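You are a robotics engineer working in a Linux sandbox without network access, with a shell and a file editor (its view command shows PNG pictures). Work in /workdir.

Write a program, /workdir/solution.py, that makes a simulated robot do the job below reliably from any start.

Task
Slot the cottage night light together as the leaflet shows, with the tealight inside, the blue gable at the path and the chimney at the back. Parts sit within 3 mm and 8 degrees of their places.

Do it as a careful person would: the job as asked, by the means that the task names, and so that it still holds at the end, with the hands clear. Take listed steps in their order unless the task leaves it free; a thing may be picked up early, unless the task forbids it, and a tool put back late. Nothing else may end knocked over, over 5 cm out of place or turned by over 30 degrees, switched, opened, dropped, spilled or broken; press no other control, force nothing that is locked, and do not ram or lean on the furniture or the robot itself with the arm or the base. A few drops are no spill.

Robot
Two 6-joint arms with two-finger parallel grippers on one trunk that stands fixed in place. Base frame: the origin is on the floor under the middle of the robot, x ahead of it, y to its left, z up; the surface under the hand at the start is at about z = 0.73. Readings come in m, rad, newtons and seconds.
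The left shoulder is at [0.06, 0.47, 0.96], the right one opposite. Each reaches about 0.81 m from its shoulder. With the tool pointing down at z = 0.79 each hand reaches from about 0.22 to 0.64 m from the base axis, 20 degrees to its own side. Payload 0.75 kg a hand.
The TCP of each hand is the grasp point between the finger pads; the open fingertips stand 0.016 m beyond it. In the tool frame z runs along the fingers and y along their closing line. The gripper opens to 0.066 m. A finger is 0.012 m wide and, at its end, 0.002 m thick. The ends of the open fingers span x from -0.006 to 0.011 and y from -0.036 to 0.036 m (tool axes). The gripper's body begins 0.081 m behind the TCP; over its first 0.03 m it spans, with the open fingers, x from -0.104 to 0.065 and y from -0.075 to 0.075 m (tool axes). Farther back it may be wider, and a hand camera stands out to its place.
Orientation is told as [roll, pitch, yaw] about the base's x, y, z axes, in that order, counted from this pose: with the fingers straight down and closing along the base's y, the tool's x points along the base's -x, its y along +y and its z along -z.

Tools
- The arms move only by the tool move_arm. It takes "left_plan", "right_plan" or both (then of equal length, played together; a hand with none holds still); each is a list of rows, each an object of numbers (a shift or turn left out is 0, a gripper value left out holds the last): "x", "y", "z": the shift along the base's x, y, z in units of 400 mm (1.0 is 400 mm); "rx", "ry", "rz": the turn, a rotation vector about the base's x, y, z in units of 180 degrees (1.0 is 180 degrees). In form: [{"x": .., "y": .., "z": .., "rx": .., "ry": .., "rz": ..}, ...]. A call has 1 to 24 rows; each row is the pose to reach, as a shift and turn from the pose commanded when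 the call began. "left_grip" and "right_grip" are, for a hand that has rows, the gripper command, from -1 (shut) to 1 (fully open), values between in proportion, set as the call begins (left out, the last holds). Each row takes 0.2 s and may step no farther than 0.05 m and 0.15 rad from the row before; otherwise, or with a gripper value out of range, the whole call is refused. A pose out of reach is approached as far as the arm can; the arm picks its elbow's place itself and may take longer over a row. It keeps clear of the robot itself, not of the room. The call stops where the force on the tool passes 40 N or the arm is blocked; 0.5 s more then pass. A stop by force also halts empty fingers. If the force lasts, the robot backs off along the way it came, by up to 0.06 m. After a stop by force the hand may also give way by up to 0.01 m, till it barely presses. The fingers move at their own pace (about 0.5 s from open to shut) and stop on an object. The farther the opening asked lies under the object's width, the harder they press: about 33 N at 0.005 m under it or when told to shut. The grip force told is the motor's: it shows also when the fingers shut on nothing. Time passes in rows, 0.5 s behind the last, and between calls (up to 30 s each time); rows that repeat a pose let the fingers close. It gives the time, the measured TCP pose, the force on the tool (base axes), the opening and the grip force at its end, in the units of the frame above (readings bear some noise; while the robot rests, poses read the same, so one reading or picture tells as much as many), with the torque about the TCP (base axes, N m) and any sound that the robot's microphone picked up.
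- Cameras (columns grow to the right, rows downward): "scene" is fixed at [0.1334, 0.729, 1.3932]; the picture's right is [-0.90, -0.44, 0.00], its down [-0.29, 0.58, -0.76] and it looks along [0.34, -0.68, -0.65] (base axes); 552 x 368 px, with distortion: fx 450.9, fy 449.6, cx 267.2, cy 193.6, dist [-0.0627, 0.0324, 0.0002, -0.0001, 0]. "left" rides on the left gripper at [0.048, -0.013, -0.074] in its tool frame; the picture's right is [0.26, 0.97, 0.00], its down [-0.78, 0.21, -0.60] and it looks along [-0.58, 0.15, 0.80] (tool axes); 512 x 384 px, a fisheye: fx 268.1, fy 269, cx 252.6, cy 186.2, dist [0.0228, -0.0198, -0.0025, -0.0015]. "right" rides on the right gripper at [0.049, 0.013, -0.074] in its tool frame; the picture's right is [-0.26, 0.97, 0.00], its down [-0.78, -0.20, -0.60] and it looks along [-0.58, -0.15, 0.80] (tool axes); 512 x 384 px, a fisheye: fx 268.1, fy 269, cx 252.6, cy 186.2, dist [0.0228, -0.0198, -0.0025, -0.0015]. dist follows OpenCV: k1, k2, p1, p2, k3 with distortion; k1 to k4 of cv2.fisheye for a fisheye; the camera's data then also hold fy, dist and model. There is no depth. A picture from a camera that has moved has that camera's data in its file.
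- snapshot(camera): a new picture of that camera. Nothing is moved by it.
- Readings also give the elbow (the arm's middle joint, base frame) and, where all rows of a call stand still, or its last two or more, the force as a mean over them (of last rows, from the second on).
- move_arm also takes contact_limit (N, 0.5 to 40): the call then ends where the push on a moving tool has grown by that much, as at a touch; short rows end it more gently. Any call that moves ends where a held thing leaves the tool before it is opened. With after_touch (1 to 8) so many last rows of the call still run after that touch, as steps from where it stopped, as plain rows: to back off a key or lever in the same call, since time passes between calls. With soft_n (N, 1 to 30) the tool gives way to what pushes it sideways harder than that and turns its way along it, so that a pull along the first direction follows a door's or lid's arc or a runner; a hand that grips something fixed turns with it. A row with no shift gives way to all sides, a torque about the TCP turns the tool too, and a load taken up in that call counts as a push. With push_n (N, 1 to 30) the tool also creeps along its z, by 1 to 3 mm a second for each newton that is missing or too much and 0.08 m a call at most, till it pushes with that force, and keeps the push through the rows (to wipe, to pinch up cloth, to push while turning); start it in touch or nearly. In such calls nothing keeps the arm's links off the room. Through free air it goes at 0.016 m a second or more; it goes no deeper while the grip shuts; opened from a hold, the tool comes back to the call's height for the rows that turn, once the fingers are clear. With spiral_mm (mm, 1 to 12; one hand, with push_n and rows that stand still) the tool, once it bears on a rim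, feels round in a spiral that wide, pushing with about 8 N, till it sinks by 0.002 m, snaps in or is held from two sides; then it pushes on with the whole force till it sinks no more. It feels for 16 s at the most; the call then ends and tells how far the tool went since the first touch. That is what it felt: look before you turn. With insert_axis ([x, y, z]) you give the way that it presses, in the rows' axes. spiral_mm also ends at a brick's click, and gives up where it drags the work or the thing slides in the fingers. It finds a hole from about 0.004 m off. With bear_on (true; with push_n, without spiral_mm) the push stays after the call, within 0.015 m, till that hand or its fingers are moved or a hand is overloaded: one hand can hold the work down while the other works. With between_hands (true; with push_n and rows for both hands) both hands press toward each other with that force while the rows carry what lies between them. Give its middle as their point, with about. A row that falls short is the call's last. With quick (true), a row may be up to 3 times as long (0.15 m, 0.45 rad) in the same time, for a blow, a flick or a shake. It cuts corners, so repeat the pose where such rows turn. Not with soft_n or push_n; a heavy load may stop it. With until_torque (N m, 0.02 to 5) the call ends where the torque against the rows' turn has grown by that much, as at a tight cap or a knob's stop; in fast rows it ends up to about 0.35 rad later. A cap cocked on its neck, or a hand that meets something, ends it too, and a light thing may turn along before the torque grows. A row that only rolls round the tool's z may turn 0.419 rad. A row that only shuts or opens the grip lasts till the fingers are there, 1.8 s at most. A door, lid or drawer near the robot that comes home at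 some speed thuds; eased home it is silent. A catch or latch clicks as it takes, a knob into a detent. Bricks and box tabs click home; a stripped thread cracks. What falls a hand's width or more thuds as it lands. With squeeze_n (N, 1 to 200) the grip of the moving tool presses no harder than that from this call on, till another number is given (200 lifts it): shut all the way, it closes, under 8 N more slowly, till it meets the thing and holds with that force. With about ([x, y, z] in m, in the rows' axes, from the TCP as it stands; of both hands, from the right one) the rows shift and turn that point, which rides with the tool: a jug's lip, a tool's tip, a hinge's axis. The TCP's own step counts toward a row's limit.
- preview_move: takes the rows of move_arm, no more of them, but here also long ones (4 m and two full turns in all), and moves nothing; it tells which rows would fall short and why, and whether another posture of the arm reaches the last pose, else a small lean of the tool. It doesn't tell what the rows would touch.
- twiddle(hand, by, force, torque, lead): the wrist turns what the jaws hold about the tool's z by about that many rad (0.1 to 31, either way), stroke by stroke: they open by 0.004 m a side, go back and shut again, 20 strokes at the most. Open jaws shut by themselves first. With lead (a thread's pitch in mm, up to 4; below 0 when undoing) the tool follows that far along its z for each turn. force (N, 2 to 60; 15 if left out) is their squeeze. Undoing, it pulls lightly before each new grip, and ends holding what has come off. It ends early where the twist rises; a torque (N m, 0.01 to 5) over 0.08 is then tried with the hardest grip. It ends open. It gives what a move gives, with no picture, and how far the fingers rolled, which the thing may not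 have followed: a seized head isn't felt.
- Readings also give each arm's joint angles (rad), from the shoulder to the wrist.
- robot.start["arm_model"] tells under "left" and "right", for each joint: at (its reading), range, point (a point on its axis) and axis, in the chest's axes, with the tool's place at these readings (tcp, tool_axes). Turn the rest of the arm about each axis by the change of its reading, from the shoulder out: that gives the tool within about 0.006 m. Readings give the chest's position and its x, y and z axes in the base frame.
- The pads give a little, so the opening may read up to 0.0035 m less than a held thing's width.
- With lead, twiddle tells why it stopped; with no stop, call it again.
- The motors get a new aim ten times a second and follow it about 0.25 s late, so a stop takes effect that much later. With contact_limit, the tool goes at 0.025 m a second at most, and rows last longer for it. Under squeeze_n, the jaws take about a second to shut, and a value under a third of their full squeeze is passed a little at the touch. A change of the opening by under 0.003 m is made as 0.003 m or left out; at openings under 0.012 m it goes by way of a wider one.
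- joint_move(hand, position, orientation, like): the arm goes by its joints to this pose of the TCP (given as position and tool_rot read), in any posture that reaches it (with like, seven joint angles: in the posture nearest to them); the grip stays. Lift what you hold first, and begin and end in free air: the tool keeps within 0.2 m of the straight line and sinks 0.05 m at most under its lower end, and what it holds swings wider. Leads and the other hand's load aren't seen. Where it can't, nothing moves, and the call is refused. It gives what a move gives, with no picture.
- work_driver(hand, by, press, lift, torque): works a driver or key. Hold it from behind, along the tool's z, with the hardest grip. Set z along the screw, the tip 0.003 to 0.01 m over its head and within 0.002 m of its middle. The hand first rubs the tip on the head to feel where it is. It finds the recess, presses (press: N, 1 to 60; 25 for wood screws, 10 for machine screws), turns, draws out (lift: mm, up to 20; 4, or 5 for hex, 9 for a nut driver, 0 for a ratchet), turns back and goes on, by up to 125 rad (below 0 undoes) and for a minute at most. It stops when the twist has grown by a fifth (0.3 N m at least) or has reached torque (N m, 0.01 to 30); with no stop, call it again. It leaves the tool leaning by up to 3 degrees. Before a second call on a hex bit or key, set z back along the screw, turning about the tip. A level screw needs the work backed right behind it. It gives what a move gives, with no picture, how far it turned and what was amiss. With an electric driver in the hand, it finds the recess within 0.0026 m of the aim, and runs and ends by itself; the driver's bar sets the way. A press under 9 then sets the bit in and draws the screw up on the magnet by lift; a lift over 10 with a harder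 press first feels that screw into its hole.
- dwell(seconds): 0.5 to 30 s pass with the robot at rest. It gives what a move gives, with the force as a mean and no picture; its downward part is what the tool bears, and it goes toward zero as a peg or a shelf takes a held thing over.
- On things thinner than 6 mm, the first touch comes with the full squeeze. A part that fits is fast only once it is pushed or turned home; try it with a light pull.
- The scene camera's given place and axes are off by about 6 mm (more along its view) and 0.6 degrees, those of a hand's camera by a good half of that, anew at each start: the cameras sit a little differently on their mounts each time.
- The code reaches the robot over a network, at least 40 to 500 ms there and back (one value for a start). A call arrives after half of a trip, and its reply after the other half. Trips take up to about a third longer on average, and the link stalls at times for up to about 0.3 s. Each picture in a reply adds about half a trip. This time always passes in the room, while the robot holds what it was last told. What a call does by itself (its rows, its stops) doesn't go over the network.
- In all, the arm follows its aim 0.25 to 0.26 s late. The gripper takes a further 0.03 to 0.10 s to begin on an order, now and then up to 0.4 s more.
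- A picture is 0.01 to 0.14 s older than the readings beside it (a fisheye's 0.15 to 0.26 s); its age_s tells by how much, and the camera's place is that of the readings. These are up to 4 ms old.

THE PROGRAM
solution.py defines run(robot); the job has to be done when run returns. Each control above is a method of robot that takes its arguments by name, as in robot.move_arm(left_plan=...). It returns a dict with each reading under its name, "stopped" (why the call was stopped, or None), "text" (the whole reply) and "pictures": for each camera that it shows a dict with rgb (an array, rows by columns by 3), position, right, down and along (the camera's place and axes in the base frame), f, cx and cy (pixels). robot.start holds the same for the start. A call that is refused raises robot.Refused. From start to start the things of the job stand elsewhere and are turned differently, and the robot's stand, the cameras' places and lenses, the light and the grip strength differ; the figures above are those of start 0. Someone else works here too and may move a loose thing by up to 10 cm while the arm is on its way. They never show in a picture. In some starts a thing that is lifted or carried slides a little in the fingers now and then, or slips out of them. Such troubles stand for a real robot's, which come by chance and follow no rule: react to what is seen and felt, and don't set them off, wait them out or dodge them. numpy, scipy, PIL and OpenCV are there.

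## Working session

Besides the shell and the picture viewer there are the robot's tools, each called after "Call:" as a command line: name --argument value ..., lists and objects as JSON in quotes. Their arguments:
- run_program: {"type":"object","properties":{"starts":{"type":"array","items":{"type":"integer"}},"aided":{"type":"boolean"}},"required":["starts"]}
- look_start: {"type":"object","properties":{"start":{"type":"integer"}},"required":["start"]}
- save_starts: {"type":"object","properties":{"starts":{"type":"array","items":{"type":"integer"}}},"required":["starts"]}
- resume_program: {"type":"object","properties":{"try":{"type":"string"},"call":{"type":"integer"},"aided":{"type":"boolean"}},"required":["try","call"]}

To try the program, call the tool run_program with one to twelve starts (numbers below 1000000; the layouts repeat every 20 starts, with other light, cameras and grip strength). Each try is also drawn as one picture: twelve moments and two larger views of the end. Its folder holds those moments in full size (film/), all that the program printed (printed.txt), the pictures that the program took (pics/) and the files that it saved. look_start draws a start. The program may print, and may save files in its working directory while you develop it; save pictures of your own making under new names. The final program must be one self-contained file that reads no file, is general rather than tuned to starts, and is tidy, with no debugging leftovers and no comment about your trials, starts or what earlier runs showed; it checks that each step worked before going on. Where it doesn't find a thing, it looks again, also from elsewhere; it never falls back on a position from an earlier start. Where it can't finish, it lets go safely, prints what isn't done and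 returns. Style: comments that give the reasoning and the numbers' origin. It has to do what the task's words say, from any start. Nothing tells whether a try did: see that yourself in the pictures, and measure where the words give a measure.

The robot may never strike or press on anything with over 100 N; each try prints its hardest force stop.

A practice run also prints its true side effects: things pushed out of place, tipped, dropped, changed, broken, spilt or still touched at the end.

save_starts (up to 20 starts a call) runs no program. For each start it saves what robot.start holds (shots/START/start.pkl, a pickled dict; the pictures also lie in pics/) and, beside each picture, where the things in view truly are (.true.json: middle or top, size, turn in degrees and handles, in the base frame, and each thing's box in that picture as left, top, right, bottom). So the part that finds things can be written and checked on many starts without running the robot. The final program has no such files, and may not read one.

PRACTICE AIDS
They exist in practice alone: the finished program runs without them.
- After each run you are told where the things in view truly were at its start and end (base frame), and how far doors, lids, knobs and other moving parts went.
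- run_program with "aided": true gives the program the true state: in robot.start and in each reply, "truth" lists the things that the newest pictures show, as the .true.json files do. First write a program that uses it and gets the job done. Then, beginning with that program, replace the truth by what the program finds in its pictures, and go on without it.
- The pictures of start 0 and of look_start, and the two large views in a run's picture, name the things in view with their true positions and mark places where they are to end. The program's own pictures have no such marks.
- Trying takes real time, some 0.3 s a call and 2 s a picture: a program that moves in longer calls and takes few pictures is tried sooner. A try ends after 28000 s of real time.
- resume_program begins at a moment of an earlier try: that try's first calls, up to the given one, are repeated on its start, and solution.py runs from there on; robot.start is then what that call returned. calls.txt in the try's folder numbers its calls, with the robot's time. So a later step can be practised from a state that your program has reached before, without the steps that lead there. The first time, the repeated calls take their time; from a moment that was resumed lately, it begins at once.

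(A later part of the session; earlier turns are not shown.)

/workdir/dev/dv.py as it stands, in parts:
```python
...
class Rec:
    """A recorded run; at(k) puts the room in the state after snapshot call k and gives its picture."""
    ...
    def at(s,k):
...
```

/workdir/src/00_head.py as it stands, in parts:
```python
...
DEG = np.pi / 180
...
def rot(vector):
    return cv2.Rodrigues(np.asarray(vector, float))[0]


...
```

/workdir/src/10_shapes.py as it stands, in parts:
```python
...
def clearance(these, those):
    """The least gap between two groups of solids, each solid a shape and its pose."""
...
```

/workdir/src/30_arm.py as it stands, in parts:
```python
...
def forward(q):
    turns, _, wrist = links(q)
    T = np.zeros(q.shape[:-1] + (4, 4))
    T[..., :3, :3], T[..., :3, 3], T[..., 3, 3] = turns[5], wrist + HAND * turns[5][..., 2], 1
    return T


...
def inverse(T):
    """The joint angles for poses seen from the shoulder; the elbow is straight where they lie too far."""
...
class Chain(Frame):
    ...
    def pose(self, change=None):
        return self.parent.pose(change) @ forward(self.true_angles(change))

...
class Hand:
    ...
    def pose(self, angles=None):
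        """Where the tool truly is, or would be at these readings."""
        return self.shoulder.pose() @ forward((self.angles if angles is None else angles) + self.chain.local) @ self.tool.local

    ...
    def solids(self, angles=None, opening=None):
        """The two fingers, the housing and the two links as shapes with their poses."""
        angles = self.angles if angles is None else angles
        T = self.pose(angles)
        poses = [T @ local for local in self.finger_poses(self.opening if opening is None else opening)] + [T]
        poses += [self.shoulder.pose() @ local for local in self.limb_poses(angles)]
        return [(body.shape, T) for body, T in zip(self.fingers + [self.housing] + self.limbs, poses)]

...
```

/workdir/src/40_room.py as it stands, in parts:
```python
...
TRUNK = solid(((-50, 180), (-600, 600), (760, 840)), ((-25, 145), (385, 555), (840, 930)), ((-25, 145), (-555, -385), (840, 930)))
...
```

```bash
cd /workdir; cat src/50_find.py; cat dev/hooks.py dev/x5.py dev/cfg.py build.py
```

```text
# ---------------------------------------------------------------------------------------------
# Finding things: colours tell where to look, edges tell whether it is the thing and how it lies
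# ---------------------------------------------------------------------------------------------

LOOKOUTS = [(0.44, -0.28), (0.62, -0.3), (0.38, 0.0), (0.6, -0.05), (0.4, -0.46), (0.42, 0.3), (0.6, 0.25), (0.27, -0.15)]
IN_SLOT = spread(0.7, 0.7, 0.3, 1.5, 0.5, 0.7)  # the play of a panel in its slot
NUDGED = spread(1.5, 1.5, 0, 0, 0, 0.7)  # how far a board may slide when something on it is handled


def top_view(room, picture, area, cell, z):
    """The picture laid onto a level plane: the places of its cells, their colours, and which of them show."""
    grid = np.stack(np.meshgrid(*(np.arange(*span, cell) for span in area), [z], indexing="ij"), -1)[:, :, 0]
    view = inv(picture.camera.pose())
    points = carry(view, grid)
    screens = room.solids([room.base] + room.racks) + [solid for hand in room.hands for solid in hand.solids() + hand.load()]
    coarse = points[1::3, 1::3]
    shown = picture.lens.shows(coarse.reshape(-1, 3), [(shape, view @ T) for shape, T in screens]).reshape(coarse.shape[:2])
    shown = cv2.resize(cv2.erode(shown.astype(np.uint8), np.ones((3, 3))), grid.shape[1::-1], interpolation=cv2.INTER_NEAREST)
    return grid, sample(picture.rgb, picture.lens.pixels(points)), shown > 0


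def evidence(rgb, shown, paint, cell):
    """For each cell 0.75 where it has this paint, -0.25 where it has another, and 0 where it doesn't show."""
    like = np.minimum(2 * likeness(tint(rgb), paint), 1)
    if paint in (WHITE, BLACK):
        # They have the table's tint, and are told by being lighter or darker than most around them.
        light = rgb.mean(-1).clip(0, 255).astype(np.uint8)
        light[~shown] = np.median(light[shown])
        ratio = (light + 8.0) / (cv2.medianBlur(light, int(0.07 / cell) | 1) + 8.0)
        like *= ((ratio - 1.06) / 0.12 if paint == WHITE else (0.8 - ratio) / 0.15).clip(0, 1)
    return ((like - 0.25) * shown).astype(np.float32)


def resting(thing, down):
    """The thing as it rests on z = 0 with that side down, its middle over the origin."""
    turn = swing(down, -UP) if down[2] < 0.99 else rot(np.pi * X)
    corners = thing.shape.corners @ turn.T
    return pose(-np.r_[(corners.min(0) + corners.max(0))[:2] / 2, corners[:, 2].min()], turn)


def sightings(room, picture, thing, down, spot):
    """Poses near a spot where the picture has each of the thing's paints in its place and not around it.

    Gives (score, pose), best first. A part is taken to rest half a rack's height above the table.
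    """
    board, size, shape = thing not in room.parts, thing.shape.radius, thing.shape
    rest = shifted(resting(thing, down), (TABLE + (0 if board else RACK_HEIGHT / 2)) * UP)
    z, cell = carry(rest, np.zeros(3) if board else shape.middle)[2], max(0.0012, size / 35)
    eye = picture.camera.pose()[:3, 3] - spot * (1, 1, 0)
    grid, rgb, shown = top_view(room, picture, [(c - 1.5 * size - 0.045, c + 1.5 * size + 0.045) for c in spot[:2]], cell, z)
    if shown.mean() < 0.1:
        return []
    signs = [evidence(rgb, shown, paint, cell) for paint in thing.paints]
    patches = [carry(rest, shape.points[(shape.surfaces == paint).any(1)]) for paint in thing.paints]
    ring = max(3, int(0.2 * size / cell))
    found = []
    for yaw in [0] if thing.round and abs(down[2]) > 0.9 else np.arange(0, 180, 6) if board else np.arange(0, 360, 15):
        rays = [carry(at(0, 0, 0, yaw), patch) - eye for patch in patches]
        cells = [np.round((eye + ray * (z - eye[2]) / ray[:, 2:])[:, 1::-1] / cell).astype(np.int32) for ray in rays]
        half = np.abs(np.vstack(cells)).max() + ring + 1
        covered, scores = np.zeros((2 * half + 1,) * 2, np.uint8), 0
        for sign, corners in list(zip(signs, cells))[::-1]:  # a later paint lies on top of an earlier one
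            inside = cv2.fillConvexPoly(0 * covered, cv2.convexHull(corners + half), 1) & ~covered
            covered = covered | inside
            outside = cv2.dilate(inside, np.ones((2 * ring + 1,) * 2, np.uint8)) & ~covered
            template = inside / (inside.sum() + 1) - outside / (outside.sum() + 1)
            scores = scores + cv2.filter2D(sign, -1, template, borderType=cv2.BORDER_CONSTANT) / len(signs)
        for _ in range(2):
            i, j = np.unravel_index(np.argmax(scores), scores.shape)
            if scores[i, j] > 0.2:
                found.append((scores[i, j], flat(*grid[i, j, :2], 0, yaw * DEG) @ rest))
            cv2.circle(scores, (int(j), int(i)), int(half), 0, -1)
    return sorted(found, key=lambda sighting: -sighting[0])


def distinct(poses, count, distance, angle):
    """The first few poses that differ from each other by so much."""
    kept = []
    for T in poses:
        if len(kept) < count and all(d > distance or a > angle for d, a in (apart(T, other) for other in kept)):
            kept.append(T)
    return kept


def floor(room, points):
    """The height of the table, or of a board on it, under each point."""
    heights = np.full(len(points), TABLE)
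    for board in room.racks + [room.base]:
        if board.known:
            over = (np.abs(carry(inv(board.pose()), points)[:, :2]) < board.shape.corners.max(0)[:2]).all(1)
            heights[over] = TABLE - board.shape.corners[:, 2].min()
    return heights


def laid_down(room, thing, T):
    """The pose that the thing takes when it is let down from T; on a board's edge it leans."""
    points = carry(T, thing.shape.probes)
    heights, middle = floor(room, points), points.mean(0)
    if np.ptp(heights) > 0:
        # It rests on that face of its hull, with the floor taken off, that lies under its middle.
        planes = ConvexHull(points - middle - heights[:, None] * UP).equations
        planes = planes[planes[:, 2] < -0.5]
        T = pose(middle, swing(-planes[np.argmax(-planes[:, 3] / planes[:, 2]), :3], UP)) @ shifted(T, -middle)
    return shifted(T, (heights - carry(T, thing.shape.probes)[:, 2]).max() * UP)


def stand(room, thing, T, across=3.5, around=7):
    """Puts the thing at a pose where it rests, with so many millimetres and degrees of doubt."""
    points = carry(T, thing.shape.probes)
    parent, doubt = room.table, spread(across, across, 0.6, 1, 1, around)
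    if thing not in room.parts:
        doubt = spread(8, 8, 0.5, 0.4, 0.4, 3)
    elif np.ptp(floor(room, points)) > 0:
        doubt = spread(across, across, 2.5, 5, 5, around)
    elif points[:, 2].min() > TABLE + RACK_HEIGHT / 2:
        parent = min(room.racks + [room.base], key=lambda board: board.shape.distance(carry(inv(board.pose()), points)).min())
    thing.attach(parent, inv(parent.pose()) @ T, np.zeros(6))
    thing.loosen(doubt, pose(thing.middle()))


def guesses(room, picture, thing, spot, downs):
    """The poses in which the thing may rest near a spot."""
    sighted = [T for down in downs
               for T in distinct([T for _, T in sightings(room, picture, thing, down, spot)], 2, 0.015, 0.45)]
    if thing not in room.parts:
        return [T @ twin for T in sighted for twin in thing.twins]
    poses = []
    for T in sighted:
        # It may be just on or just off a board. Whatever height that gives, it stays on its line of sight.
        middle, ray = carry(T, thing.shape.middle), picture.camera.pose()[:3, 3] - carry(T, thing.shape.middle)
        options = [laid_down(room, thing, shifted(T, 0.008 * way)) for way in (0 * X, X, -X, Y, -Y)]
        if thing.round:  # a peg may be in a rack's hole
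            options.append(shifted(options[0], thing.shape.corners[:, 2].min() * UP))
        offsets = [middle - carry(option, thing.shape.middle) for option in options]
        poses += distinct([shifted(option, by - by[2] * ray / ray[2]) for option, by in zip(options, offsets)], 4, 0.004, 0.17)
    return [T for T in poses if carry(T, thing.shape.corners)[:, 2].min() > TABLE - 0.004]


def best_fit(room, picture, thing, spot, downs):
    """Tries the thing, a rack along with its panels, in the ways that it may lie near the spot; leaves it at the best."""
    panels = [part for part, (rack, _) in room.slots.items() if rack is thing]
    for part in panels:
        part.attach(thing, room.slots[part][1], IN_SLOT)
    best, place, most = None, None, -np.inf
    for T, seed in product(guesses(room, picture, thing, spot, downs), (0, 1)):
        stand(room, thing, T)
        fit = Fit([picture], [thing] + panels, seed)
        merit = fit.merit() + 100 * worth(fit, thing)
        if fit.count(thing)[1] > 12 and merit > most:
            best, place, most = fit, T, merit
    if best:
        stand(room, thing, place)
    return best


def worth(fit, thing):
    """From 0 to 1: how sure it is that the fit has found this thing. Each of its paints has to show."""
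    return min(fit.support(thing), *(0.4 + fit.support(thing, paint) for paint in thing.paints)) if fit else 0


def agreement(room, picture, thing, T):
    """Pieces of edge that show where the pose T puts them, less those that don't."""
    view = inv(picture.camera.pose())
    screens = room.solids([thing]) + [solid for hand in room.hands for solid in hand.solids()] + [(thing.shape, T)]
    edges = Edges(picture, thing.shape, view @ T, [(shape, view @ place) for shape, place in screens])
    if not len(edges.uv):
        return 0
    edges.search(3)
    return edges.telling @ np.where((edges.scores * (np.abs(edges.offsets) < 1.2)).max(1) > 0.15, 1, -1)


def confirm(room, hand, thing, distances, picture):
    """Looks from the side: that shows how high the thing lies and, for roof and pot, which way round."""
    lead = 0.0
    for look in range(5):
        if thing.double is not None:
            lead += agreement(room, picture, thing, thing.pose()) - agreement(room, picture, thing, thing.pose() @ thing.double)
            if lead < 0:
                thing.attach(thing.parent, thing.local @ thing.double, spread(2, 2, 2, 2, 2, 2))
                room.see([picture], [thing])
                lead = -lead
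        if look == 4 or look and (thing.double is None or lead > 15):  # the few edges that differ have all shown once
            break
        bearing = rot(room.random.uniform(0, np.pi) * UP) @ X
        picture = room.view(hand, outline([thing]), distances, from_above(35 if thing.double is not None else 45, bearing), [thing])
        if not room.see([picture], [thing]) or worth(Fit([picture], [thing]), thing) < 0.55:
            return False
    return True


def examine(room, thing, spot, downs):
    """Takes a close look at a spot; tells whether the thing is there."""
    hand = room.left if spot[1] > 0.02 else room.right
    size = thing.shape.radius
    distances = (0.13 + 0.6 * size, 0.18 + size)
    picture = room.view(hand, spot + size * BEARINGS[BEARINGS[:, 2] >= 0] * (0.8, 0.8, 0.2), distances, from_above(72))
    fit = best_fit(room, picture, thing, spot, downs)
    if worth(fit, thing) < 0.6:  # the best of many tries needs more than an expected place does
        return False
    fit.accept()
    for body in fit.wanted:
        body.known = True
    if thing in room.parts:
        sight = unit(thing.middle() - hand.camera.pose()[:3, 3])
        thing.loosen(spread(0, 0, 3, 0, 0, 0), pose(thing.middle(), axes_along(sight, X)))
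        thing.known = confirm(room, hand, thing, distances, picture)
    if thing.known:
        room.make_space(thing)
    return thing.known


def hints(room, picture, thing, downs):
    """Spots that may be the thing, each with its worth."""
    eye, step = picture.camera.pose()[:3, 3], 0.08 + thing.shape.radius
    tiles = np.array(list(product(np.arange(0.22, 0.8, step), np.arange(-0.56, 0.6, step), [TABLE])))
    tiles = tiles[picture.lens.shows(carry(inv(picture.camera.pose()), tiles), border=-60) & (norm(tiles - eye) < 0.45)]
    sighted = [one for tile in tiles for down in downs[:2] for one in sightings(room, picture, thing, down, tile)]
    spots = []
    for T in distinct([pose(carry(T, thing.shape.middle)) for _, T in sorted(sighted, key=lambda one: -one[0])], 4, step / 2, 1):
        fit = best_fit(room, picture, thing, T[:3, 3], downs)
        if fit:
            spots.append((worth(fit, thing), carry(thing.pose(fit.root @ fit.x), thing.shape.middle)))
    return spots


def search(room, things, near, fallen=False):
    """Finds things, beginning where they are expected. fallen lets them lie in any way from the first."""
    for thing in things:
        thing.known = False
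    lookouts = [near[:2]] + sorted(LOOKOUTS, key=lambda spot: norm(np.subtract(spot, near[:2])))
    for second_round in (False, True):
        tried = []
        for x, y in lookouts:
            wanted = {thing: thing.downs if fallen or second_round or thing.round else thing.downs[:1]
                      for thing in things if not thing.known}
            if not wanted:
                return
            points = np.array([(x + i, y + j, TABLE + 0.02) for i, j in product((-0.09, -0.03, 0.03, 0.09), repeat=2)])
            bearing = rot(room.random.uniform(0, np.pi) * UP) @ X
            picture = room.view(room.left if y > 0.02 else room.right, points, (0.25, 0.32), from_above(68, bearing, 0.5))
            found = [(*hint, thing) for thing, downs in wanted.items() for hint in hints(room, picture, thing, downs)]
            for sure, spot, thing in sorted(found, key=lambda hint: -hint[0]):
                new = all(other is not thing or norm((spot - place)[:2]) > 0.03 for other, place in tried)
                if new and not thing.known and sure > (0.45 if second_round else 0.62):
                    tried.append((thing, spot))
                    examine(room, thing, spot, wanted[thing])
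    missing = [thing.name for thing in things if not thing.known]
    if missing:
        raise Trouble("couldn't find the " + " and the ".join(missing))


# ===== development hooks (never part of the final file) =====
import pickle, time, traceback
np.set_printoptions(linewidth=200,suppress=True,precision=2)
LOGF=open('log.txt','w'); CALLS=[]; MOVES=[]; TRUTH={}; COUNT=[0]; DRAW=[True]
def log(*a): print('[%d]'%len(CALLS),*a,file=LOGF,flush=True)
class Recorder:
    def __init__(s,robot):
        s.r=robot; s.start=robot.start; s.Refused=robot.Refused; s.note(robot.start)
    def note(s,o):
        if o.get('truth'): tr=o['truth']; tr=tr['things'] if isinstance(tr,dict) else tr; TRUTH['now']=tr; TRUTH.setdefault('all',[]).extend(tr)
    def __getattr__(s,name):
        def call(**kw):
            try: o=getattr(s.r,name)(**kw)
            except s.Refused as e: CALLS.append((name,kw,str(e))); log('REFUSED',name,e); raise
            s.note(o); c=dict(o)
            if c.get('pictures'): c['pictures']={k:{**v,'rgb':cv2.imencode('.png',v['rgb'])[1]} for k,v in c['pictures'].items()}
            CALLS.append((name,kw,c))
            if o.get('stopped') and name!='snapshot': log('STOPPED',o['stopped'])
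            for line in o['text'].split('\n'):
                if 'sound' in line or 'heard' in line: log('SOUND',line)
            return o
        return call
def draw(fit,i=0,s=1.5):
    pc=fit.pictures[i]; im=cv2.resize(pc.rgb.clip(0,255).astype(np.uint8),None,fx=s,fy=s,interpolation=cv2.INTER_CUBIC); first=0
    for b,e in fit.found:
        if e.picture is pc:
            for uv,h in zip(e.uv,fit.hits[first:first+len(e.uv)]):
                cv2.circle(im,tuple(np.round(((uv+.5)*s-.5)*16).astype(int)),11,(0,255,255) if h else (255,0,255),-1,cv2.LINE_AA,4)
        first+=len(e.uv)
    return np.ascontiguousarray(im[::-1,::-1])
def show(fit,tag):
    COUNT[0]+=1
    log('fit%03d'%COUNT[0],tag,' '.join('%s %.2f(%d)'%(b.name[:6],fit.support(b),fit.count(b)[1]) for b in fit.wanted if b.name!='finger'),'chi %.1f'%(fit.x@fit.x))
    if DRAW[0]: cv2.imwrite('f%03d.jpg'%COUNT[0],np.hstack([draw(fit,i) for i in range(len(fit.pictures))])[...,::-1],[1,88])
_accept=Fit.accept
def accept(s): show(s,'ok'); _accept(s)
Fit.accept=accept
_send=Hand.send
def send(s,commands,**o):
    a=s.angles; c0=s.command; r=_send(s,commands,**o); MOVES.append((s.name,len(CALLS),a,c0,np.array(commands),s.angles,s.opening,o,s.bias.copy())); return r
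Hand.send=send
def mm(T): return np.r_[T[:3,3]*1e3,rot_vector(T[:3,:3])/DEG]
def traced(f,fmt=lambda *a,**k:''):
    def g(*a,**k):
        t=time.process_time(); log('>',f.__name__,fmt(*a,**k))
        try: r=f(*a,**k)
        except Trouble as e: log('<',f.__name__,'TROUBLE',e); raise
        log('<',f.__name__,r if isinstance(r,(bool,float,np.bool_)) else '','%.1fs'%(time.process_time()-t)); return r
    return g
examine=traced(examine,lambda room,th,spot,d:'%s %s'%(th.name,spot*1e3))
search=traced(search,lambda room,th,near,**k:[t.name for t in th])
_hints=hints
def hints(room,pc,th,downs):
    S=_hints(room,pc,th,downs); log('  hints',th.name,' '.join('%.2f(%d,%d)'%(w,*p[:2]*1e3) for w,p in S)); return S
NAMES={'base':'cottage base','left rack':'wall board','right rack':'roof board','tealight':'battery tealight','blue gable':'door gable','side wall':'side wall panel','roof':'cottage roof','snowman':'snowman figure','fence':'picket fence'}
def versus(th,key='now'):
    c=[t for t in TRUTH.get(key,[]) if t['name']==NAMES.get(th.name,th.name)]
    if not c or not th.known: return '%s known=%s'%(th.name,th.known)
    t=min(c,key=lambda t:norm(th.middle()-t['centre']))
    return '%s off %s yaw %.1f tilt %.1f/%s'%(th.name,((th.middle()-t['centre'])*1e3).round(1),wrap(yaw_of(th.pose())-t['yaw']*DEG)/DEG,tilt_of(th.pose())/DEG,t.get('tilt'))
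def dev_run(body,robot):
    r=Recorder(robot); t=time.time()
    try: body(r)
    except Exception: log(traceback.format_exc()); print(traceback.format_exc()[-600:])
    finally: log('cpu',time.process_time(),'wall',time.time()-t); pickle.dump(dict(start=r.start,calls=CALLS,moves=MOVES,states=STATES),open('rec.pkl','wb'))
STATES={}; ROOM=[None]
_room_init=Room.__init__
def room_init(s,robot): _room_init(s,robot); ROOM[0]=s
Room.__init__=room_init
def dump_state():
    room=ROOM[0]; F=room.belief.frames; ix=lambda f:None if f is None else F.index(f)
    STATES[len(CALLS)]=dict(cov=room.belief.covariance.astype(np.float32),frames=[(ix(f.parent),f.local,getattr(f,'known',None),getattr(f,'seated',None)) for f in F],
        hands=[(h.angles,h.opening,list(h.casts),ix(h.held),h.command,h.bias.copy()) for h in room.hands],room=(room.ahead,room.aside,room.margin),slots=[ix(p) for p in room.slots],seats=[p.seat for p in room.parts])
_snapshot=Hand.snapshot
def snapshot(s): p=_snapshot(s); dump_state(); return p
Hand.snapshot=snapshot

def resume(robot,run,k):
    """The room as it was after snapshot call k of that run."""
    R=pickle.load(open('/workdir/runs/%s/rec.pkl'%run,'rb')); robot.start=R['start']; room=Room(robot); S=R['states'][k]; F=room.belief.frames
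    room.belief.covariance=np.pad(S['cov'].astype(float),(0,6*len(F)-len(S['cov'])))
    for f,(p,l,kn,se) in zip(F,S['frames']):
        f.parent=None if p is None else F[p]; f.local=l
        if kn is not None: f.known=kn
        if se is not None: f.seated=se
    for h,(a,o,c,held,cmd,b) in zip(room.hands,S['hands']): h.chain.angles=a; h.opening=o; h.casts=list(c); h.held=None if held is None else F[held]; h.command=cmd; h.bias=b.copy()
    room.ahead,room.aside,room.margin=S['room']
    if 'slots' in S: room.slots={p:v for p,v in room.slots.items() if F.index(p) in S['slots']}
    for p,T in zip(room.parts,S.get('seats',[])):
        if p.seated or any(h.held is p for h in room.hands): p.seat=T
    CALLS.extend([('old',{},{})]*k); return room
def mark(room,tag):
    room.left.snapshot(); log('MARK',tag)
for _n,_f in dict(come_down=lambda room,h,th,g,o:'%s %s lean %.0f'%(h.name,th.name,np.arccos(-(th.pose()@g)[2,2])/DEG),drag_base=lambda room,w:len(w)).items():
    globals()[_n]=traced(globals()[_n],_f)
_settle=Hand.settle
def settle(s,T,tip,within=.5,force=4):
    n=len(CALLS); m=lambda:np.r_[(carry(T,tip)-carry(s.pose(),tip))*1e3,rot_vector(T[:3,:3]@s.pose()[:3,:3].T)/DEG]
    a=m(); _settle(s,T,tip,within,force); log('  settle' if not s.held or s.pressing()<force else '  pressed',len(CALLS)-n,'calls',a[:3].round(1),'->',m().round(1),'p%.1f'%s.pressing())
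Hand.settle=settle
def offs(p):
    if p is None: return ''
    room=ROOM[0]; z=(inv(room.base.pose())@p.pose())[2,3]-p.seat[2,3]; T=inv(shifted(aim(room,p,z),-z*UP))@p.pose(); return 'off %s %s'%(((carry(T,foot(p))-foot(p))*1e3).round(1),(rot_vector(T[:3,:3])/DEG).round(1))
_look=look
def look(room,hands,wanted):
    r=_look(room,hands,wanted); p=wanted[0]
    if any(h.held is p for h in hands) or p.parent is room.base: log('  look',offs(p),'sd',(p.doubt(room.base)*[1e3,1e3,1e3,57,57,57]).round(1))
    return r
slot_in=traced(slot_in,lambda room,h,p:'%s %s'%(h.name,p.name))
_grip=Hand.grip
def grip(s,o,**k):
    a=s.pose(); _grip(s,o,**k)
    if o<.06: log('  grip %.1f -> %.1f'%(o*1e3,s.opening*1e3),'moved',mm(inv(a)@s.pose())[:3].round(1))
Hand.grip=grip

_next=next_step
def next_step(room,part):
    if not any(h.held for h in room.hands): mark(room,'step '+part.name)
    _next(room,part)
    if part.seated: log('SEATED',versus(part),'|',versus(room.base))
for _n in ('park','set_down','find_again'): globals()[_n]=traced(globals()[_n],lambda room,*a:' '.join(x.name for x in a if hasattr(x,'name')))
_slot_in=slot_in
def slot_in(room,hand,part):
    FIRST[0]=(hand,part,part.local); _slot_in(room,hand,part)
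FIRST=[None]; _look2=look
def look(room,hands,wanted):
    r=_look2(room,hands,wanted)
    if FIRST[0]:
        h,p,L=FIRST[0]; FIRST[0]=None; P=carry(inv(L),PINCH); log('  SLIDE',p.name,((carry(p.local,P)-PINCH)*1e3).round(1),(rot_vector(p.local[:3,:3]@L[:3,:3].T)/DEG).round(1))
    return r
def run(robot):
    if FROM: room=resume(robot,*FROM)
    else: room=Room(robot); survey(room)
    room.parts_all=room.parts
    for part in room.parts[:UPTO]:
        for _ in range(14):
            if part.seated or part.failures > 4: break
            try: next_step(room, part)
            except Trouble as trouble:
                log('FAILED',part.name,trouble); part.failures += 1; recover(room)
        if not part.seated: print('gave up at',part.name); break
    for h in room.hands: room.go_home(h)
FROM=None; UPTO=14
"""build.py            -> final solution.py
build.py dev [x.py]  -> with hooks (and an experiment that defines run)"""
import sys,glob
s=''.join(open(f).read() for f in sorted(glob.glob('/workdir/src/*.py')))
if len(sys.argv)>1:
    s+=open('/workdir/dev/hooks.py').read()
    for f in sys.argv[2:]: s+='\n'+open(f).read()
    s+='\n_run=run\ndef run(robot): dev_run(_run,robot)\n'
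open('/workdir/solution.py','w').write(s); compile(s,'solution.py','exec')
```

```bash
cd /workdir; cat dev/dv.py dev/rc.py dev/lg.sh dev/p1.py dev/p3.py dev/p4.py; ls runs | tail -30; du -sh runs; df -h /workdir | tail -1
```

```text
import sys,glob,pickle,os,json,time; sys.path.insert(0,'/workdir/dev')
exec(compile('\n'.join(open(f).read() for f in sorted(glob.glob('/workdir/src/*.py'))),'src','exec'))
from geo import sv,camT,toolT
np.set_printoptions(linewidth=200,suppress=True,precision=2)
def draw(fit,i=0,s=1.5):
    pc=fit.pictures[i]; im=cv2.resize(pc.rgb.clip(0,255).astype(np.uint8),None,fx=s,fy=s,interpolation=cv2.INTER_CUBIC); first=0
    for b,e in fit.found:
        if e.picture is pc:
            for uv,h in zip(e.uv,fit.hits[first:first+len(e.uv)]):
                cv2.circle(im,tuple(np.round(((uv+.5)*s-.5)*16).astype(int)),11,(0,255,255) if h else (255,0,255),-1,cv2.LINE_AA,4)
        first+=len(e.uv)
    return np.ascontiguousarray(im[::-1,::-1])
def tile(ims,cols,name='/workdir/v/a.png'):
    ims=list(ims)
    while len(ims)%cols: ims.append(ims[0]*0)
    sv(name,np.vstack([np.hstack(ims[i:i+cols]) for i in range(0,len(ims),cols)]))
class Still:
    def __init__(s,n): s.start=pickle.load(open(f'/workdir/shots/{n}/start.pkl','rb')); s.truth=json.load(open(glob.glob(f'/workdir/shots/{n}/pics/*scene*.true.json')[0]))['things']
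    def true(s,name): return [t for t in s.truth if t['name']==name]
def mm(T): return np.r_[T[:3,3]*1e3,rot_vector(T[:3,:3])/DEG]
class Rec:
    """A recorded run; at(k) puts the room in the state after snapshot call k and gives its picture."""
    def __init__(s,run):
        s.dir=glob.glob('/workdir/runs/%s*'%run)[0]; s.R=pickle.load(open(s.dir+'/rec.pkl','rb')); s.start=s.R['start']; s.room=Room(s); s.calls=s.R['calls']; s.slots=dict(s.room.slots)
    def thing(s,name,i=0): return [t for t in s.room.things if t.name==name][i]
    def at(s,k):
        S=s.R['states'][k]; room=s.room; F=room.belief.frames; room.belief.covariance=np.pad(S['cov'].astype(float),(0,6*len(F)-len(S['cov'])))
        for f,(p,l,kn,se) in zip(F,S['frames']):
            f.parent=None if p is None else F[p]; f.local=l
            if kn is not None: f.known=kn
            if se is not None: f.seated=se
        for h,(a,o,c,held,cmd,b) in zip(room.hands,S['hands']): h.chain.angles=a; h.opening=o; h.casts=list(c); h.held=None if held is None else F[held]; h.command=cmd; h.bias=b.copy()
        room.ahead,room.aside,room.margin=S['room']
        if 'slots' in S: room.slots={p:v for p,v in s.slots.items() if F.index(p) in S['slots']}
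        for p,T in zip(room.parts,S.get('seats',[])): p.seat=T
        return s.picture(k)
    def picture(s,k):
        n,kw,o=s.calls[k-1]; h=s.room.hands[kw['camera']=='right']; s.hand=h
        return h.develop(cv2.imdecode(o['pictures'][h.name]['rgb'],1))
    def truth(s,k,name):
        tr=s.calls[k-1][2].get('truth') or []; tr=tr['things'] if isinstance(tr,dict) else tr
        return [t for t in tr if t['name']==name]
TN={'base':'cottage base','left rack':'wall board','right rack':'roof board','tealight':'battery tealight','blue gable':'door gable','side wall':'side wall panel','roof':'cottage roof','snowman':'snowman figure','fence':'picket fence'}
def layout(n):
    """A room with everything at its true place (racks from their panels)."""
    s=Still(n); room=Room(s); tr=[t for f in glob.glob(f'/workdir/shots/{n}/pics/*.true.json') for t in json.load(open(f))['things']]
    get=lambda name:[t for t in tr if t['name']==name]
    def put(th,T): th.attach(room.table,inv(room.table.pose())@T,np.zeros(6)); th.known=True
    t=get('cottage base')[0]; put(room.base,flat(*t['centre'][:2],.746,t['yaw']*DEG))
    t=get('door gable')[0]; put(room.racks[0],flat(*t['centre'][:2],.742,t['yaw']*DEG)@at(60,-96))
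    t=min(get('pointed tree half'),key=lambda t:t['centre'][0]); put(room.racks[1],flat(*t['centre'][:2],.742,t['yaw']*DEG)@at(-75,-30))
    for p in room.parts:
        if p in room.slots: p.attach(*room.slots[p],np.zeros(6)); p.known=True
        elif get(TN.get(p.name,p.name)):
            t=get(TN.get(p.name,p.name))[0]; T=flat(0,0,0,t['yaw']*DEG)
            if t.get('tilt',0)>60: T=flat(0,0,0,(t['yaw']+{2:-94,8:0}[n%20]*0-90)*DEG)@resting(p,p.downs[1])
            T=shifted(T,np.array(t['centre'])-carry(T,p.shape.middle)); put(p,T if t.get('tilt',0)==0 else laid_down(room,p,T))
        else: print('missing',n,p.name)
    for th in room.things:
        if th.known: room.make_space(th)
    room.margin=.014
    return room
"""rc.py run a b : readings of calls a..b"""
import sys,pickle,glob,numpy as np
R=pickle.load(open(glob.glob('/workdir/runs/%s*'%sys.argv[1])[0]+'/rec.pkl','rb')); np.set_printoptions(linewidth=200,suppress=True,precision=1)
for k in range(int(sys.argv[2]),min(int(sys.argv[3]),len(R['calls']))+1):
    n,kw,o=R['calls'][k-1]
    if n=='snapshot': print(k,'snap',kw['camera']); continue
    h='left' if 'left_plan' in kw or kw.get('hand')=='left' else 'right'
    print(k,h[0],len(kw.get(h+'_plan',[])),np.array(o[h+'_position'])*1e3,np.array(o[h+'_tool_rot'])*57.3,'F',np.array(o[h+'_contact_force']),'T',np.array(o[h+'_wrist_torque'])*100,'o %.1f g %.1f'%(o[h+'_opening']*1e3,o[h+'_grasp_force']),kw.get(h+'_grip',''),o['stopped'] or '')
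#!/bin/bash
# lg.sh run [pattern] : compact log
grep -vE 'hints|grip [1-9]|come_down  |settle|MARK|^ |Traceback' /workdir/runs/$1*/log.txt | grep -E "${2:-.}" | sed 's/  */ /g; s/ sd \[.*//; s/\[ /[/g; s/ \]/]/g' | cut -c1-${W:-150}
from dv import *
for n,x,y,yaw in eval(sys.argv[1]):
    room=layout(n); room.base.local=flat(x,y,.016,yaw*DEG); out='%d %.3f %.3f %d'%(n,x,y,yaw); t=time.time()
    for p in room.parts:
        goals=[room.base.pose()@p.seat@tw for tw in p.twins]; c=choose(room,p,goals)
        if c is None: out+=' | %s NONE'%p.name[:4]; g=0
        else:
            h,G,g=c; obs=room.solids([p])+room.fixtures(); A,B=p.pose()@G,goals[g]@G; o=p.width+SPARE_OPENING
            out+=' | %s %s%.0f g%.0s%.0f w%.0f'%(p.name[:4],h.name[0],np.arccos(-B[2,2])/DEG,shaft(h,A,headroom(p,p.pose(),A),o,obs)*1e3,shaft(h,B,max(headroom(p,goals[g],B),p.entry+HOVER),o,obs)*1e3,1e3*norm(links(h.angles_for(B))[2])) if p.name not in('tealight','blue gable','side wall','window gable') else ''
        p.attach(room.base,p.seat@p.twins[g],np.zeros(6))
    print(out,'%.0fs'%(time.time()-t))
from dv import *
for n in eval(sys.argv[1]):
    room=layout(n); t=time.time(); way=base_way(room); b=room.base.pose()
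    i=np.argmax(np.abs(wrap(np.array([yaw_of(T) for T in way])-yaw_of(b)))>.01)
    loose=[p for p in room.parts if p not in room.slots and p.known]
    park=[p for p in loose if base_gap(way,p).min()<.02]
    print(n,'start',(b[:2,3]*1e3).round(),round(yaw_of(b)/DEG),'pivot',(way[i][:2,3]*1e3).round(),'site',(way[-1][1,3]*1e3).round(),'n',len(way),'gaps',[int(base_gap(way[:-8],r).min()*1e3) for r in room.racks],
      'park',[(p.name[:4],int(base_gap(way,p).min()*1e3),len(parking_spots(room,p,way))) for p in park],'%.1fs'%(time.time()-t))
from dv import *
for n in eval(sys.argv[1]):
    room=layout(n); out=''; t=time.time()
    for p in room.parts:
        if p not in room.slots and p.known and base_gap(base_way(room),p).min()<.02: p.local=flat(.45,-.5)
    for _ in range(5):
        if apart(room.base.pose(),building_site(room))[0]<.006 and abs(yaw_of(room.base.pose()))<4*DEG: break
        way=base_way(room)
        try: h,(G,w,pl),c=base_hold(room,way)
        except Trouble as e: out+=str(e); break
        out+=' | %s w%.0f lean%.0f %d/%d'%(h.name,w*1e3,np.arccos(-G[2,2].clip(-1,1))/DEG,c,len(way)); room.base.local=inv(room.table.pose())@way[c-1]
    print(n,out,'%.1fs'%(time.time()-t))
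006_start0
007_start0
007_start1
007_start3
008_start0
008_start1
009_start0
010_start0
011_start2
012_start10
012_start4
012_start6
012_start8
013_start0
013_start2
013_start7
014_start0
015_start0
016_start0
017_start0
018_start0
019_start0
020_start1
020_start13
020_start15
020_start2
020_start3
020_start6
020_start8
020_start9
2.0G	runs
/dev/vda        252G  3.5G   78G   5% /
```

```bash
cd /workdir; export OMP_NUM_THREADS=1 OPENBLAS_NUM_THREADS=1; python dev/rc.py 020_start9 112 140; dev/lg.sh 020_start9 | tail -30; tail -20 runs/020_start9/log.txt; ls runs/020_start9 | head -80
```

```text
112 r 4 [ 337.5 -199.4  772.2] [-1.6 -0.3 46.6] F [-4.2 -2.5 -1.7] T [ 18. -22.   7.] o 47.7 g 0.0 0.4545454545454546 
113 r 8 [ 339.9 -198.3  809.6] [-1.7 -0.7 46.6] F [ 0.8  0.9 -6.2] T [ 15. -23.   1.] o 47.7 g 0.0  
114 snap left
115 r 9 [ 330.  -363.2  981.5] [-2.1 -0.4  1. ] F [8.3 4.2 0.6] T [  8. -32.   8.] o 47.7 g 0.0  
116 l 4 [327.9 364.4 985.9] [ 2.6 -0.6 -0.9] F [0.7 0.2 0.2] T [-1.  0.  3.] o 66.0 g 0.0 1.0 
117 l 24 [449.6 230.9 895.2] [   4.3    4.6 -102.1] F [-7.2  5.1  0.9] T [21. 24.  3.] o 66.0 g 0.0  
118 l 19 [482.2 123.5 773.2] [  -2.7    8.9 -179.4] F [-7.4  6.2  3.3] T [19. 18.  9.] o 66.0 g 0.1  
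119 l 2 [482.3 123.4 773.2] [  -2.7    8.9 -179.5] F [-1.3  0.4 -0.5] T [-7. -9. -3.] o 66.0 g 0.0  
120 snap left
121 l 4 [482.7 123.7 773.4] [  -2.9    9.  -179.7] F [ 2.7 -0.8 -1.3] T [-4.  8.  2.] o 15.2 g 0.0 -0.5363636363636364 
122 l 2 [481.8 124.4 768.1] [  -2.5    8.6 -178.9] F [-1.6  2.   2.9] T [ -7. -15.  -2.] o 15.2 g 0.1  
123 l 1 [480.9 124.7 763.3] [  -2.5    8.8 -179.4] F [ 2.4 -2.3  2.8] T [18. 23.  7.] o 15.2 g 0.1  
124 l 1 [481.1 124.4 763.5] [  -2.6    8.8 -179.4] F [-8.1  8.8  2.6] T [-18. -22.  -7.] o 15.2 g 0.1  
125 l 1 [481.9 123.1 763.7] [  -2.6    8.8 -179.1] F [-9.   8.9  2.2] T [-20. -26.  -9.] o 15.2 g 0.0  
126 l 1 [481.5 123.1 760.7] [  -2.6    8.7 -178.9] F [-2.8  3.3  4.2] T [20. 23. -3.] o 15.2 g 0.1  
127 l 1 [481.4 122.8 758.2] [  -2.3    8.9 -179. ] F [ 1.4 -1.5  3.8] T [19. 23.  4.] o 15.2 g 0.0  
128 l 2 [481.4 123.2 757.6] [  -2.5    8.9 -179. ] F [ 0.1  0.6 -0.7] T [-13.  -3.   0.] o 15.2 g 0.0  
129 l 4 [481.4 123.1 757.6] [  -2.4    8.9 -179.1] F [-2.1  2.3 -1.2] T [-13. -36. -10.] o 12.3 g 24.9 -1.0 
130 l 24 [287.2 146.2 759.9] [   0.6   10.1 -104.6] F [ 1.2 -3.5  0.7] T [ 30.  20. -18.] o 13.9 g 24.6  stopped in row 24 (left hand): the force on the tool passed its limit at 40 N (the readings are from after the stop); the commanded pose is now the measured one
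131 l 0 [286.  144.9 759.9] [   0.6   10.2 -106.1] F [ 1.3 -3.  -0.3] T [ 27.  15. -21.] o 12.8 g 24.9  
132 l 4 [285.9 145.  760.2] [   0.6   10.  -105.1] F [-2.3  4.3 -0.3] T [-31.  -7. -11.] o 13.2 g 11.4 -0.6121212121212121 
133 l 6 [284.5 145.1 761.9] [   0.2   10.3 -106.3] F [-1.5  2.4  1. ] T [-4. 12.  0.] o 12.5 g 24.8  stopped in row 2 (left hand): the held thing left the tool; the commanded pose is now the measured one
134 l 0 [284.4 145.  761.8] [   0.2   10.3 -106.3] F [-3.4  3.9 -1. ] T [-32.  -8.  -5.] o 12.5 g 25.4  
[69] < examine True 1.0s
[73] > examine tealight [714.09 -607.44 748.94]
[75] < examine False 0.9s
[77] > examine tealight [329.23 -80.02 751.6]
[79] fit024 ok tealig 0.85(84) chi 2.4
[81] fit025 ok tealig 0.86(73) chi 2.0
[81] < examine True 0.8s
[81] < search 36.5s
[82] > park tealight
[82] > come_down right tealight lean 1
[86] fit026 ok tealig 0.89(88) chi 3.8
[96] grip 0.0 -> 35.9 moved [-0.3 -0.1 0.]
[97] > set_down right tealight
[100] fit027 ok tealig 0.90(103) chi 5.3
[100] look off [97.3 224.3 29.7] [-0.8 -0.9 162.3]
[110] pressed 4 calls [0.5 0.2 -12.4] -> [-0.3 -0.6 -6.6 -0.1 0.1 -0.] p3.0
[113] < set_down 0.3s
[113] < park 1.3s
[114] > drag_base 41
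[115] > come_down left base lean 8
[120] fit028 ok base 0.98(439) chi 4.5
[129] grip 0.0 -> 12.3 moved [0. 0.1 -0.]
[130] STOPPED stopped in row 24 (left hand): the force on the tool passed its limit at 40 N (the readings are from after the stop); the commanded pose
[131] < drag_base TROUBLE the left arm was stopped: stopped in row 24 (left hand): the force on the tool passed its limit at 40 N (the readings are fr
[131] FAILED tealight the left arm was stopped: stopped in row 24 (left hand): the force on the tool passed its limit at 40 N (the readings are from a
[133] STOPPED stopped in row 2 (left hand): the held thing left the tool; the commanded pose is now the measured one
<run_path>.Trouble: the left arm was stopped: stopped in row 24 (left hand): the force on the tool passed its limit at 40 N (the readings are from aft
During handling of the above exception, another exception occurred:
<run_path>.Trouble: the left arm was stopped: stopped in row 2 (left hand): the held thing left the tool; the commanded pose is now the measured one
[134] cpu 56.131165142 wall 338.8882031440735
  File "solution.py", line 2227, in run
    log('FAILED',part.name,trouble); part.failures += 1; recover(room)
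                                                         ~~~~~~~^^^^^^
  File "solution.py", line 2067, in recover
    lift(hand, height)
    ~~~~^^^^^^^^^^^^^^
  File "solution.py", line 1805, in lift
    hand.follow(hand.angles_for(np.array([shifted(start, z * UP) for z in heights])))
    ~~~~~~~~~~~^^^^^^^^^^^^^^^^^^^^^^^^^^^^^^^^^^^^^^^^^^^^^^^^^^^^^^^^^^^^^^^^^^^^^^
  File "solution.py", line 1007, in follow
    self.send(commands + commands[-1:] * rest, **options)
    ~~~~~~~~~^^^^^^^^^^^^^^^^^^^^^^^^^^^^^^^^^^^^^^^^^^^^
  File "solution.py", line 2124, in send
    a=s.angles; c0=s.command; r=_send(s,commands,**o); MOVES.append((s.name,len(CALLS),a,c0,np.array(commands),s.angles,s.opening,o,s.bias.copy())); return r
                                ~~~~~^^^^^^^^^^^^^^^^
  File "solution.py", line 996, in send
    raise Trouble(f"the {self.name} arm was stopped: {reply['stopped']}")
<run_path>.Trouble: the left arm was stopped: stopped in row 2 (left hand): the held thing left the tool; the commanded pose is now the measured one

[134] cpu 56.131165142 wall 338.8882031440735
calls.txt
f001.jpg
f002.jpg
f003.jpg
f004.jpg
f005.jpg
f006.jpg
f007.jpg
f008.jpg
f009.jpg
f010.jpg
f011.jpg
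f012.jpg
f013.jpg
f014.jpg
f015.jpg
f016.jpg
f017.jpg
f018.jpg
f019.jpg
f020.jpg
f021.jpg
f022.jpg
f023.jpg
f024.jpg
f025.jpg
f026.jpg
f027.jpg
f028.jpg
film
film.png
log.txt
pics
printed.txt
rec.pkl
solution.py
```

```bash
cd /workdir; export OMP_NUM_THREADS=1 OPENBLAS_NUM_THREADS=1; tail -40 runs/020_start1/log.txt | cut -c1-170
```

```text
[471]   settle 2 calls [-0.4  0.2 -6.6] -> [ 0.2 -0.2 -0.3 -0.1 -0.1 -0.2] p0.5
[478]   settle 7 calls [  0.2  -0.2 -22.3] -> [-0.2 -0.1 -0.9  0.3 -0.   0. ] p0.8
[482] fit052 ok side w 0.89(161) base 0.83(506) blue g 0.73(98) window 0.91(125) chi 10.6
[482]   look off [-0.3  1.5 31.9] [ 0.2 -0.1  0. ] sd [0.2 0.1 0.3 0.1 0.3 0.1]
[485]   settle 3 calls [-1.2 -0.3 -3.9] -> [-0.1 -0.3  0.5  0.   0.1  0. ] p0.0
[487]   settle 2 calls [-0.1 -0.4 -6.5] -> [ 0.5 -0.2 -0.3 -0.1 -0.2 -0.1] p0.2
[497]   pressed 10 calls [  0.5  -0.3 -23.3] -> [-0.8  0.3 -2.1  0.1  0.1  0.1] p4.1
[501] fit053 ok side w 0.79(152) base 0.84(464) blue g 0.76(78) window 0.92(173) chi 6.4
[501]   look off [0.2 0.4 0.4] [ 0.   0.  -0.2] sd [0.2 0.1 0.4 0.1 0.3 0.1]
[503]   grip 14.0 -> 13.9 moved [ 0.2  0.4 -0.2]
[508] fit054 ok side w 0.74(156) base 0.84(527) blue g 0.67(130) window 0.92(162) chi 5.4
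[508]   look off [0.4 0.6 0. ] [ 0.2  0.  -0.1] sd [0.3 0.1 0.3 0.2 0.4 0.1]
[508] < slot_in  7.0s
[508] SEATED side wall off [4.2 2.1 0.6] yaw -0.2 tilt 0.6/1 | base off [3.8 2.3 0.3] yaw -0.2 tilt 0.4/1
[509] MARK step roof
[509] > park roof
[509] < park TROUBLE no way to move the roof
[509] FAILED roof no way to move the roof
[510]   grip 13.9 -> 13.9 moved [-0.3  0.2  0. ]
[512] MARK step roof
[512] > park roof
[512] < park TROUBLE no way to move the roof
[512] FAILED roof no way to move the roof
[513]   grip 13.9 -> 13.9 moved [-0.2  0.  -0.1]
[515] MARK step roof
[515] > park roof
[515] < park TROUBLE no way to move the roof
[515] FAILED roof no way to move the roof
[516]   grip 13.9 -> 13.9 moved [-0.3  0.  -0.2]
[518] MARK step roof
[518] > park roof
[518] < park TROUBLE no way to move the roof
[518] FAILED roof no way to move the roof
[519]   grip 13.9 -> 13.9 moved [-0.1  0.1 -0.1]
[521] MARK step roof
[521] > park roof
[521] < park TROUBLE no way to move the roof
[521] FAILED roof no way to move the roof
[522]   grip 13.9 -> 13.9 moved [-0.1 -0.   0. ]
[525] cpu 118.192638294 wall 1044.6364288330078
```

View /workdir/runs/020_start9/film.png

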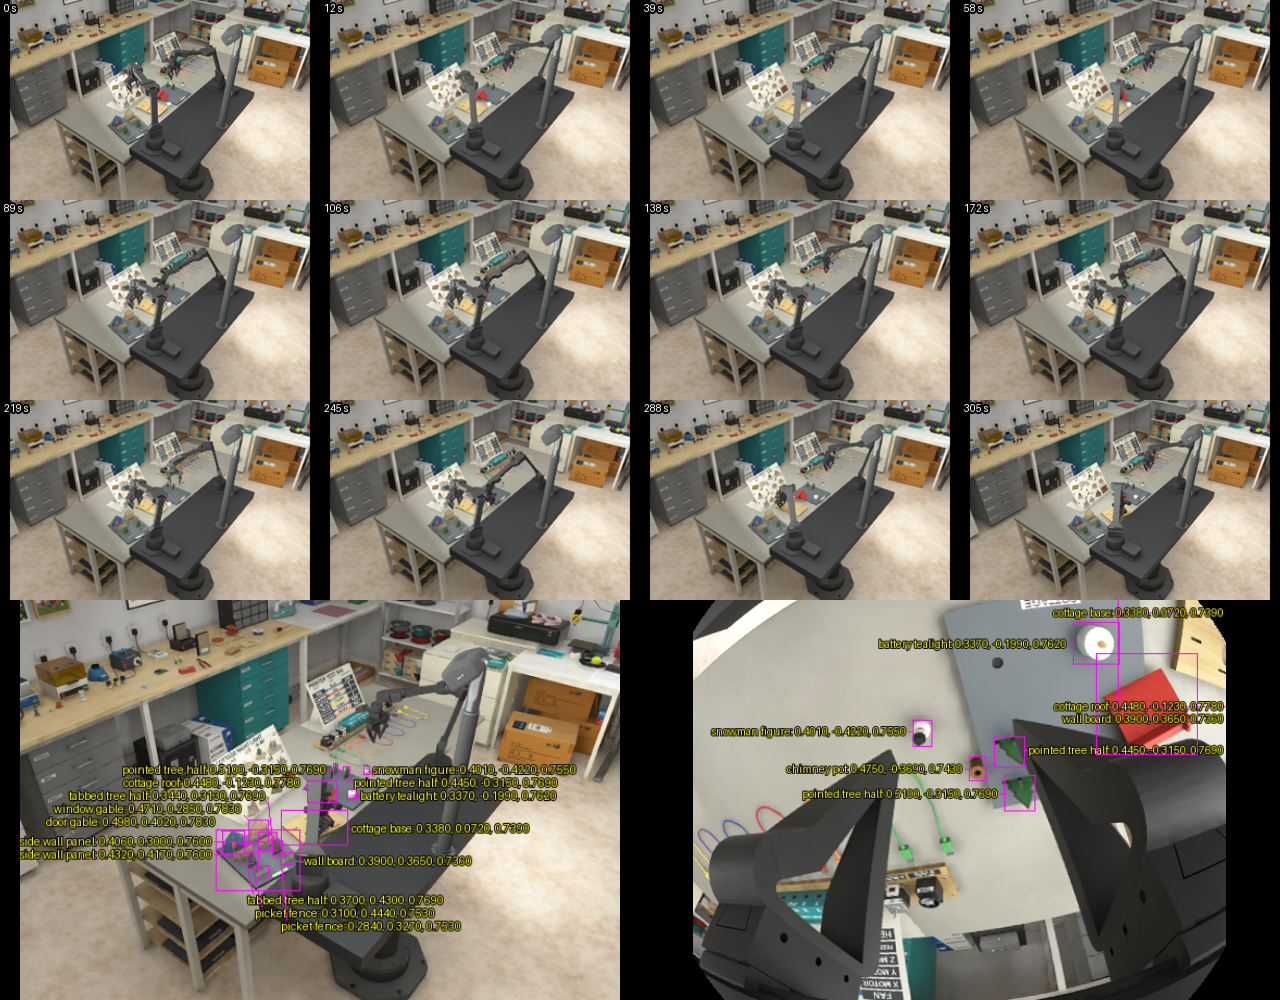

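```bash
cd /workdir; export OMP_NUM_THREADS=1 OPENBLAS_NUM_THREADS=1; cat > dev/d1.py <<'E'
from dv import *
r=Rec('020_start9'); r.at(120); room=r.room; h=room.left
M=[m for m in r.R['moves'] if m[1]>=128]
print([m[1] for m in M])
n,kw,o=r.calls[129]; rows=kw['left_plan']; print(o['text'])
cmd=M[1][3] if M[1][1]==129 else None
c=M[1][4][-1]; T0=forward(c)
for row in rows:
    v=np.array([row[k] for k in ('x','y','z','rx','ry','rz')]); T=pose(T0[:3,3]+v[:3]*.4,rot(v[3:]*np.pi)@T0[:3,:3]); q=inverse(T)
    print(q/DEG,(h.pose(q)[:3,3]*1e3).round(), [round(clearance([s],[(TRUNK,np.eye(4))])*1e3) for s in h.solids(q,.012)])
E
python dev/d1.py; ls runs/020_start9/film
```

```text
[128, 129, 132]
time_s: 300.2
left_position: [0.2872, 0.1462, 0.7599]
left_tool_rot: [0.011, 0.176, -1.826]
left_contact_force: [1.2, -3.5, 0.7]
left_wrist_torque: [0.3, 0.2, -0.18]
left_opening: 0.0139
left_grasp_force: 24.6
left_joint angles: [1.026, 0.583, 0.0, 1.815, -0.176, 0.867, -0.679]
left_elbow: [0.171, 0.2859, 1.1779]
right_position: [0.328, -0.3643, 0.9819]
right_tool_rot: [-0.035, -0.006, 0.012]
right_contact_force: [3.0, 1.5, 1.6]
right_wrist_torque: [-0.16, 0.27, 0.0]
right_opening: 0.0477
right_grasp_force: 0.1
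right_joint angles: [0.4, -0.19, 0.0, 2.046, -0.035, 1.295, 0.396]
right_elbow: [0.0621, -0.4689, 1.2658]
left joints allow a turn about the tool's z of: [2.269, -3.665]
chest position: [0.0001, -0.0001, 0.9601]
chest axes: [[1.0, 0.0, 0.0], [0.0, 1.0, 0.0], [0.0, 0.0, 1.0]]
stops so far: 1, the hardest at 40 N
stopped in row 24 (left hand): the force on the tool passed its limit at 40 N (the readings are from after the stop); the commanded pose is now the measured one
[-42.92  46.48  73.9    9.88  53.15 130.64] [476. 123. 775.] [50, 50, 50, 50, 50]
[-43.34  44.59  77.81  10.13  51.21 129.88] [466. 128. 774.] [50, 50, 50, 50, 50]
[-43.78  42.8   81.52  10.39  49.38 129.09] [455. 133. 773.] [50, 50, 50, 50, 50]
[-44.24  41.1   85.07  10.66  47.63 128.27] [444. 137. 773.] [50, 50, 50, 50, 50]
[-44.73  39.48  88.46  10.95  45.96 127.43] [433. 142. 772.] [50, 50, 50, 50, 50]
[-45.23  37.92  91.73  11.25  44.36 126.54] [422. 147. 772.] [50, 50, 50, 50, 50]
[-45.76  36.41  94.87  11.57  42.82 125.62] [411. 151. 771.] [50, 50, 50, 50, 50]
[-46.22  35.44  96.92  12.46  42.49 118.72] [403. 157. 771.] [50, 50, 50, 50, 50]
[-46.79  34.54  98.8   13.23  42.31 111.8 ] [395. 161. 770.] [50, 50, 50, 50, 50]
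[-47.47  33.73 100.52  13.86  42.27 104.89] [386. 165. 770.] [50, 50, 50, 50, 50]
[-48.24  33.01 102.05  14.32  42.37  98.01] [376. 168. 769.] [50, 50, 50, 50, 50]
[-49.11  32.38 103.37  14.61  42.98  91.17] [366. 171. 769.] [50, 50, 50, 50, 50]
[-50.06  31.86 104.48  14.71  43.34  84.41] [357. 171. 769.] [50, 50, 50, 50, 50]
[-51.08  31.44 105.36  14.34  43.81  77.74] [346. 171. 768.] [50, 50, 50, 50, 50]
[-52.16  31.13 106.01  14.07  44.38  71.16] [337. 170. 768.] [50, 50, 50, 50, 50]
[-53.28  30.94 106.42  13.61  45.05  64.69] [327. 168. 768.] [50, 50, 50, 50, 50]
[-54.42  30.87 106.58  13.    45.8   58.33] [318. 165. 768.] [50, 50, 49, 50, 50]
[-55.56  30.91 105.65  12.24  46.63  52.08] [313. 156. 771.] [50, 50, 46, 50, 50]
[-56.69  32.67 105.31  11.36  47.52  45.93] [301. 156. 759.] [50, 50, 36, 50, 50]
[-57.78  32.95 104.73  10.39  48.47  39.88] [293. 150. 759.] [50, 50, 30, 50, 50]
[-58.82  33.33 103.91   9.34  49.46  33.94] [286. 144. 759.] [50, 50, 26, 50, 50]
[-59.79  33.83 102.87   8.24  50.49  28.08] [279. 137. 760.] [50, 50, 23, 50, 50]
[-60.68  34.43 101.6    7.12  51.54  22.3 ] [273. 129. 760.] [50, 50, 17, 50, 50]
[-61.49  35.12 100.13   5.99  52.61  16.6 ] [268. 121. 760.] [47, 50, 11, 50, 50]
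00_0s.png
01_12s.png
02_39s.png
03_58s.png
04_89s.png
05_106s.png
06_138s.png
07_172s.png
08_219s.png
09_245s.png
10_288s.png
11_305s.png
```

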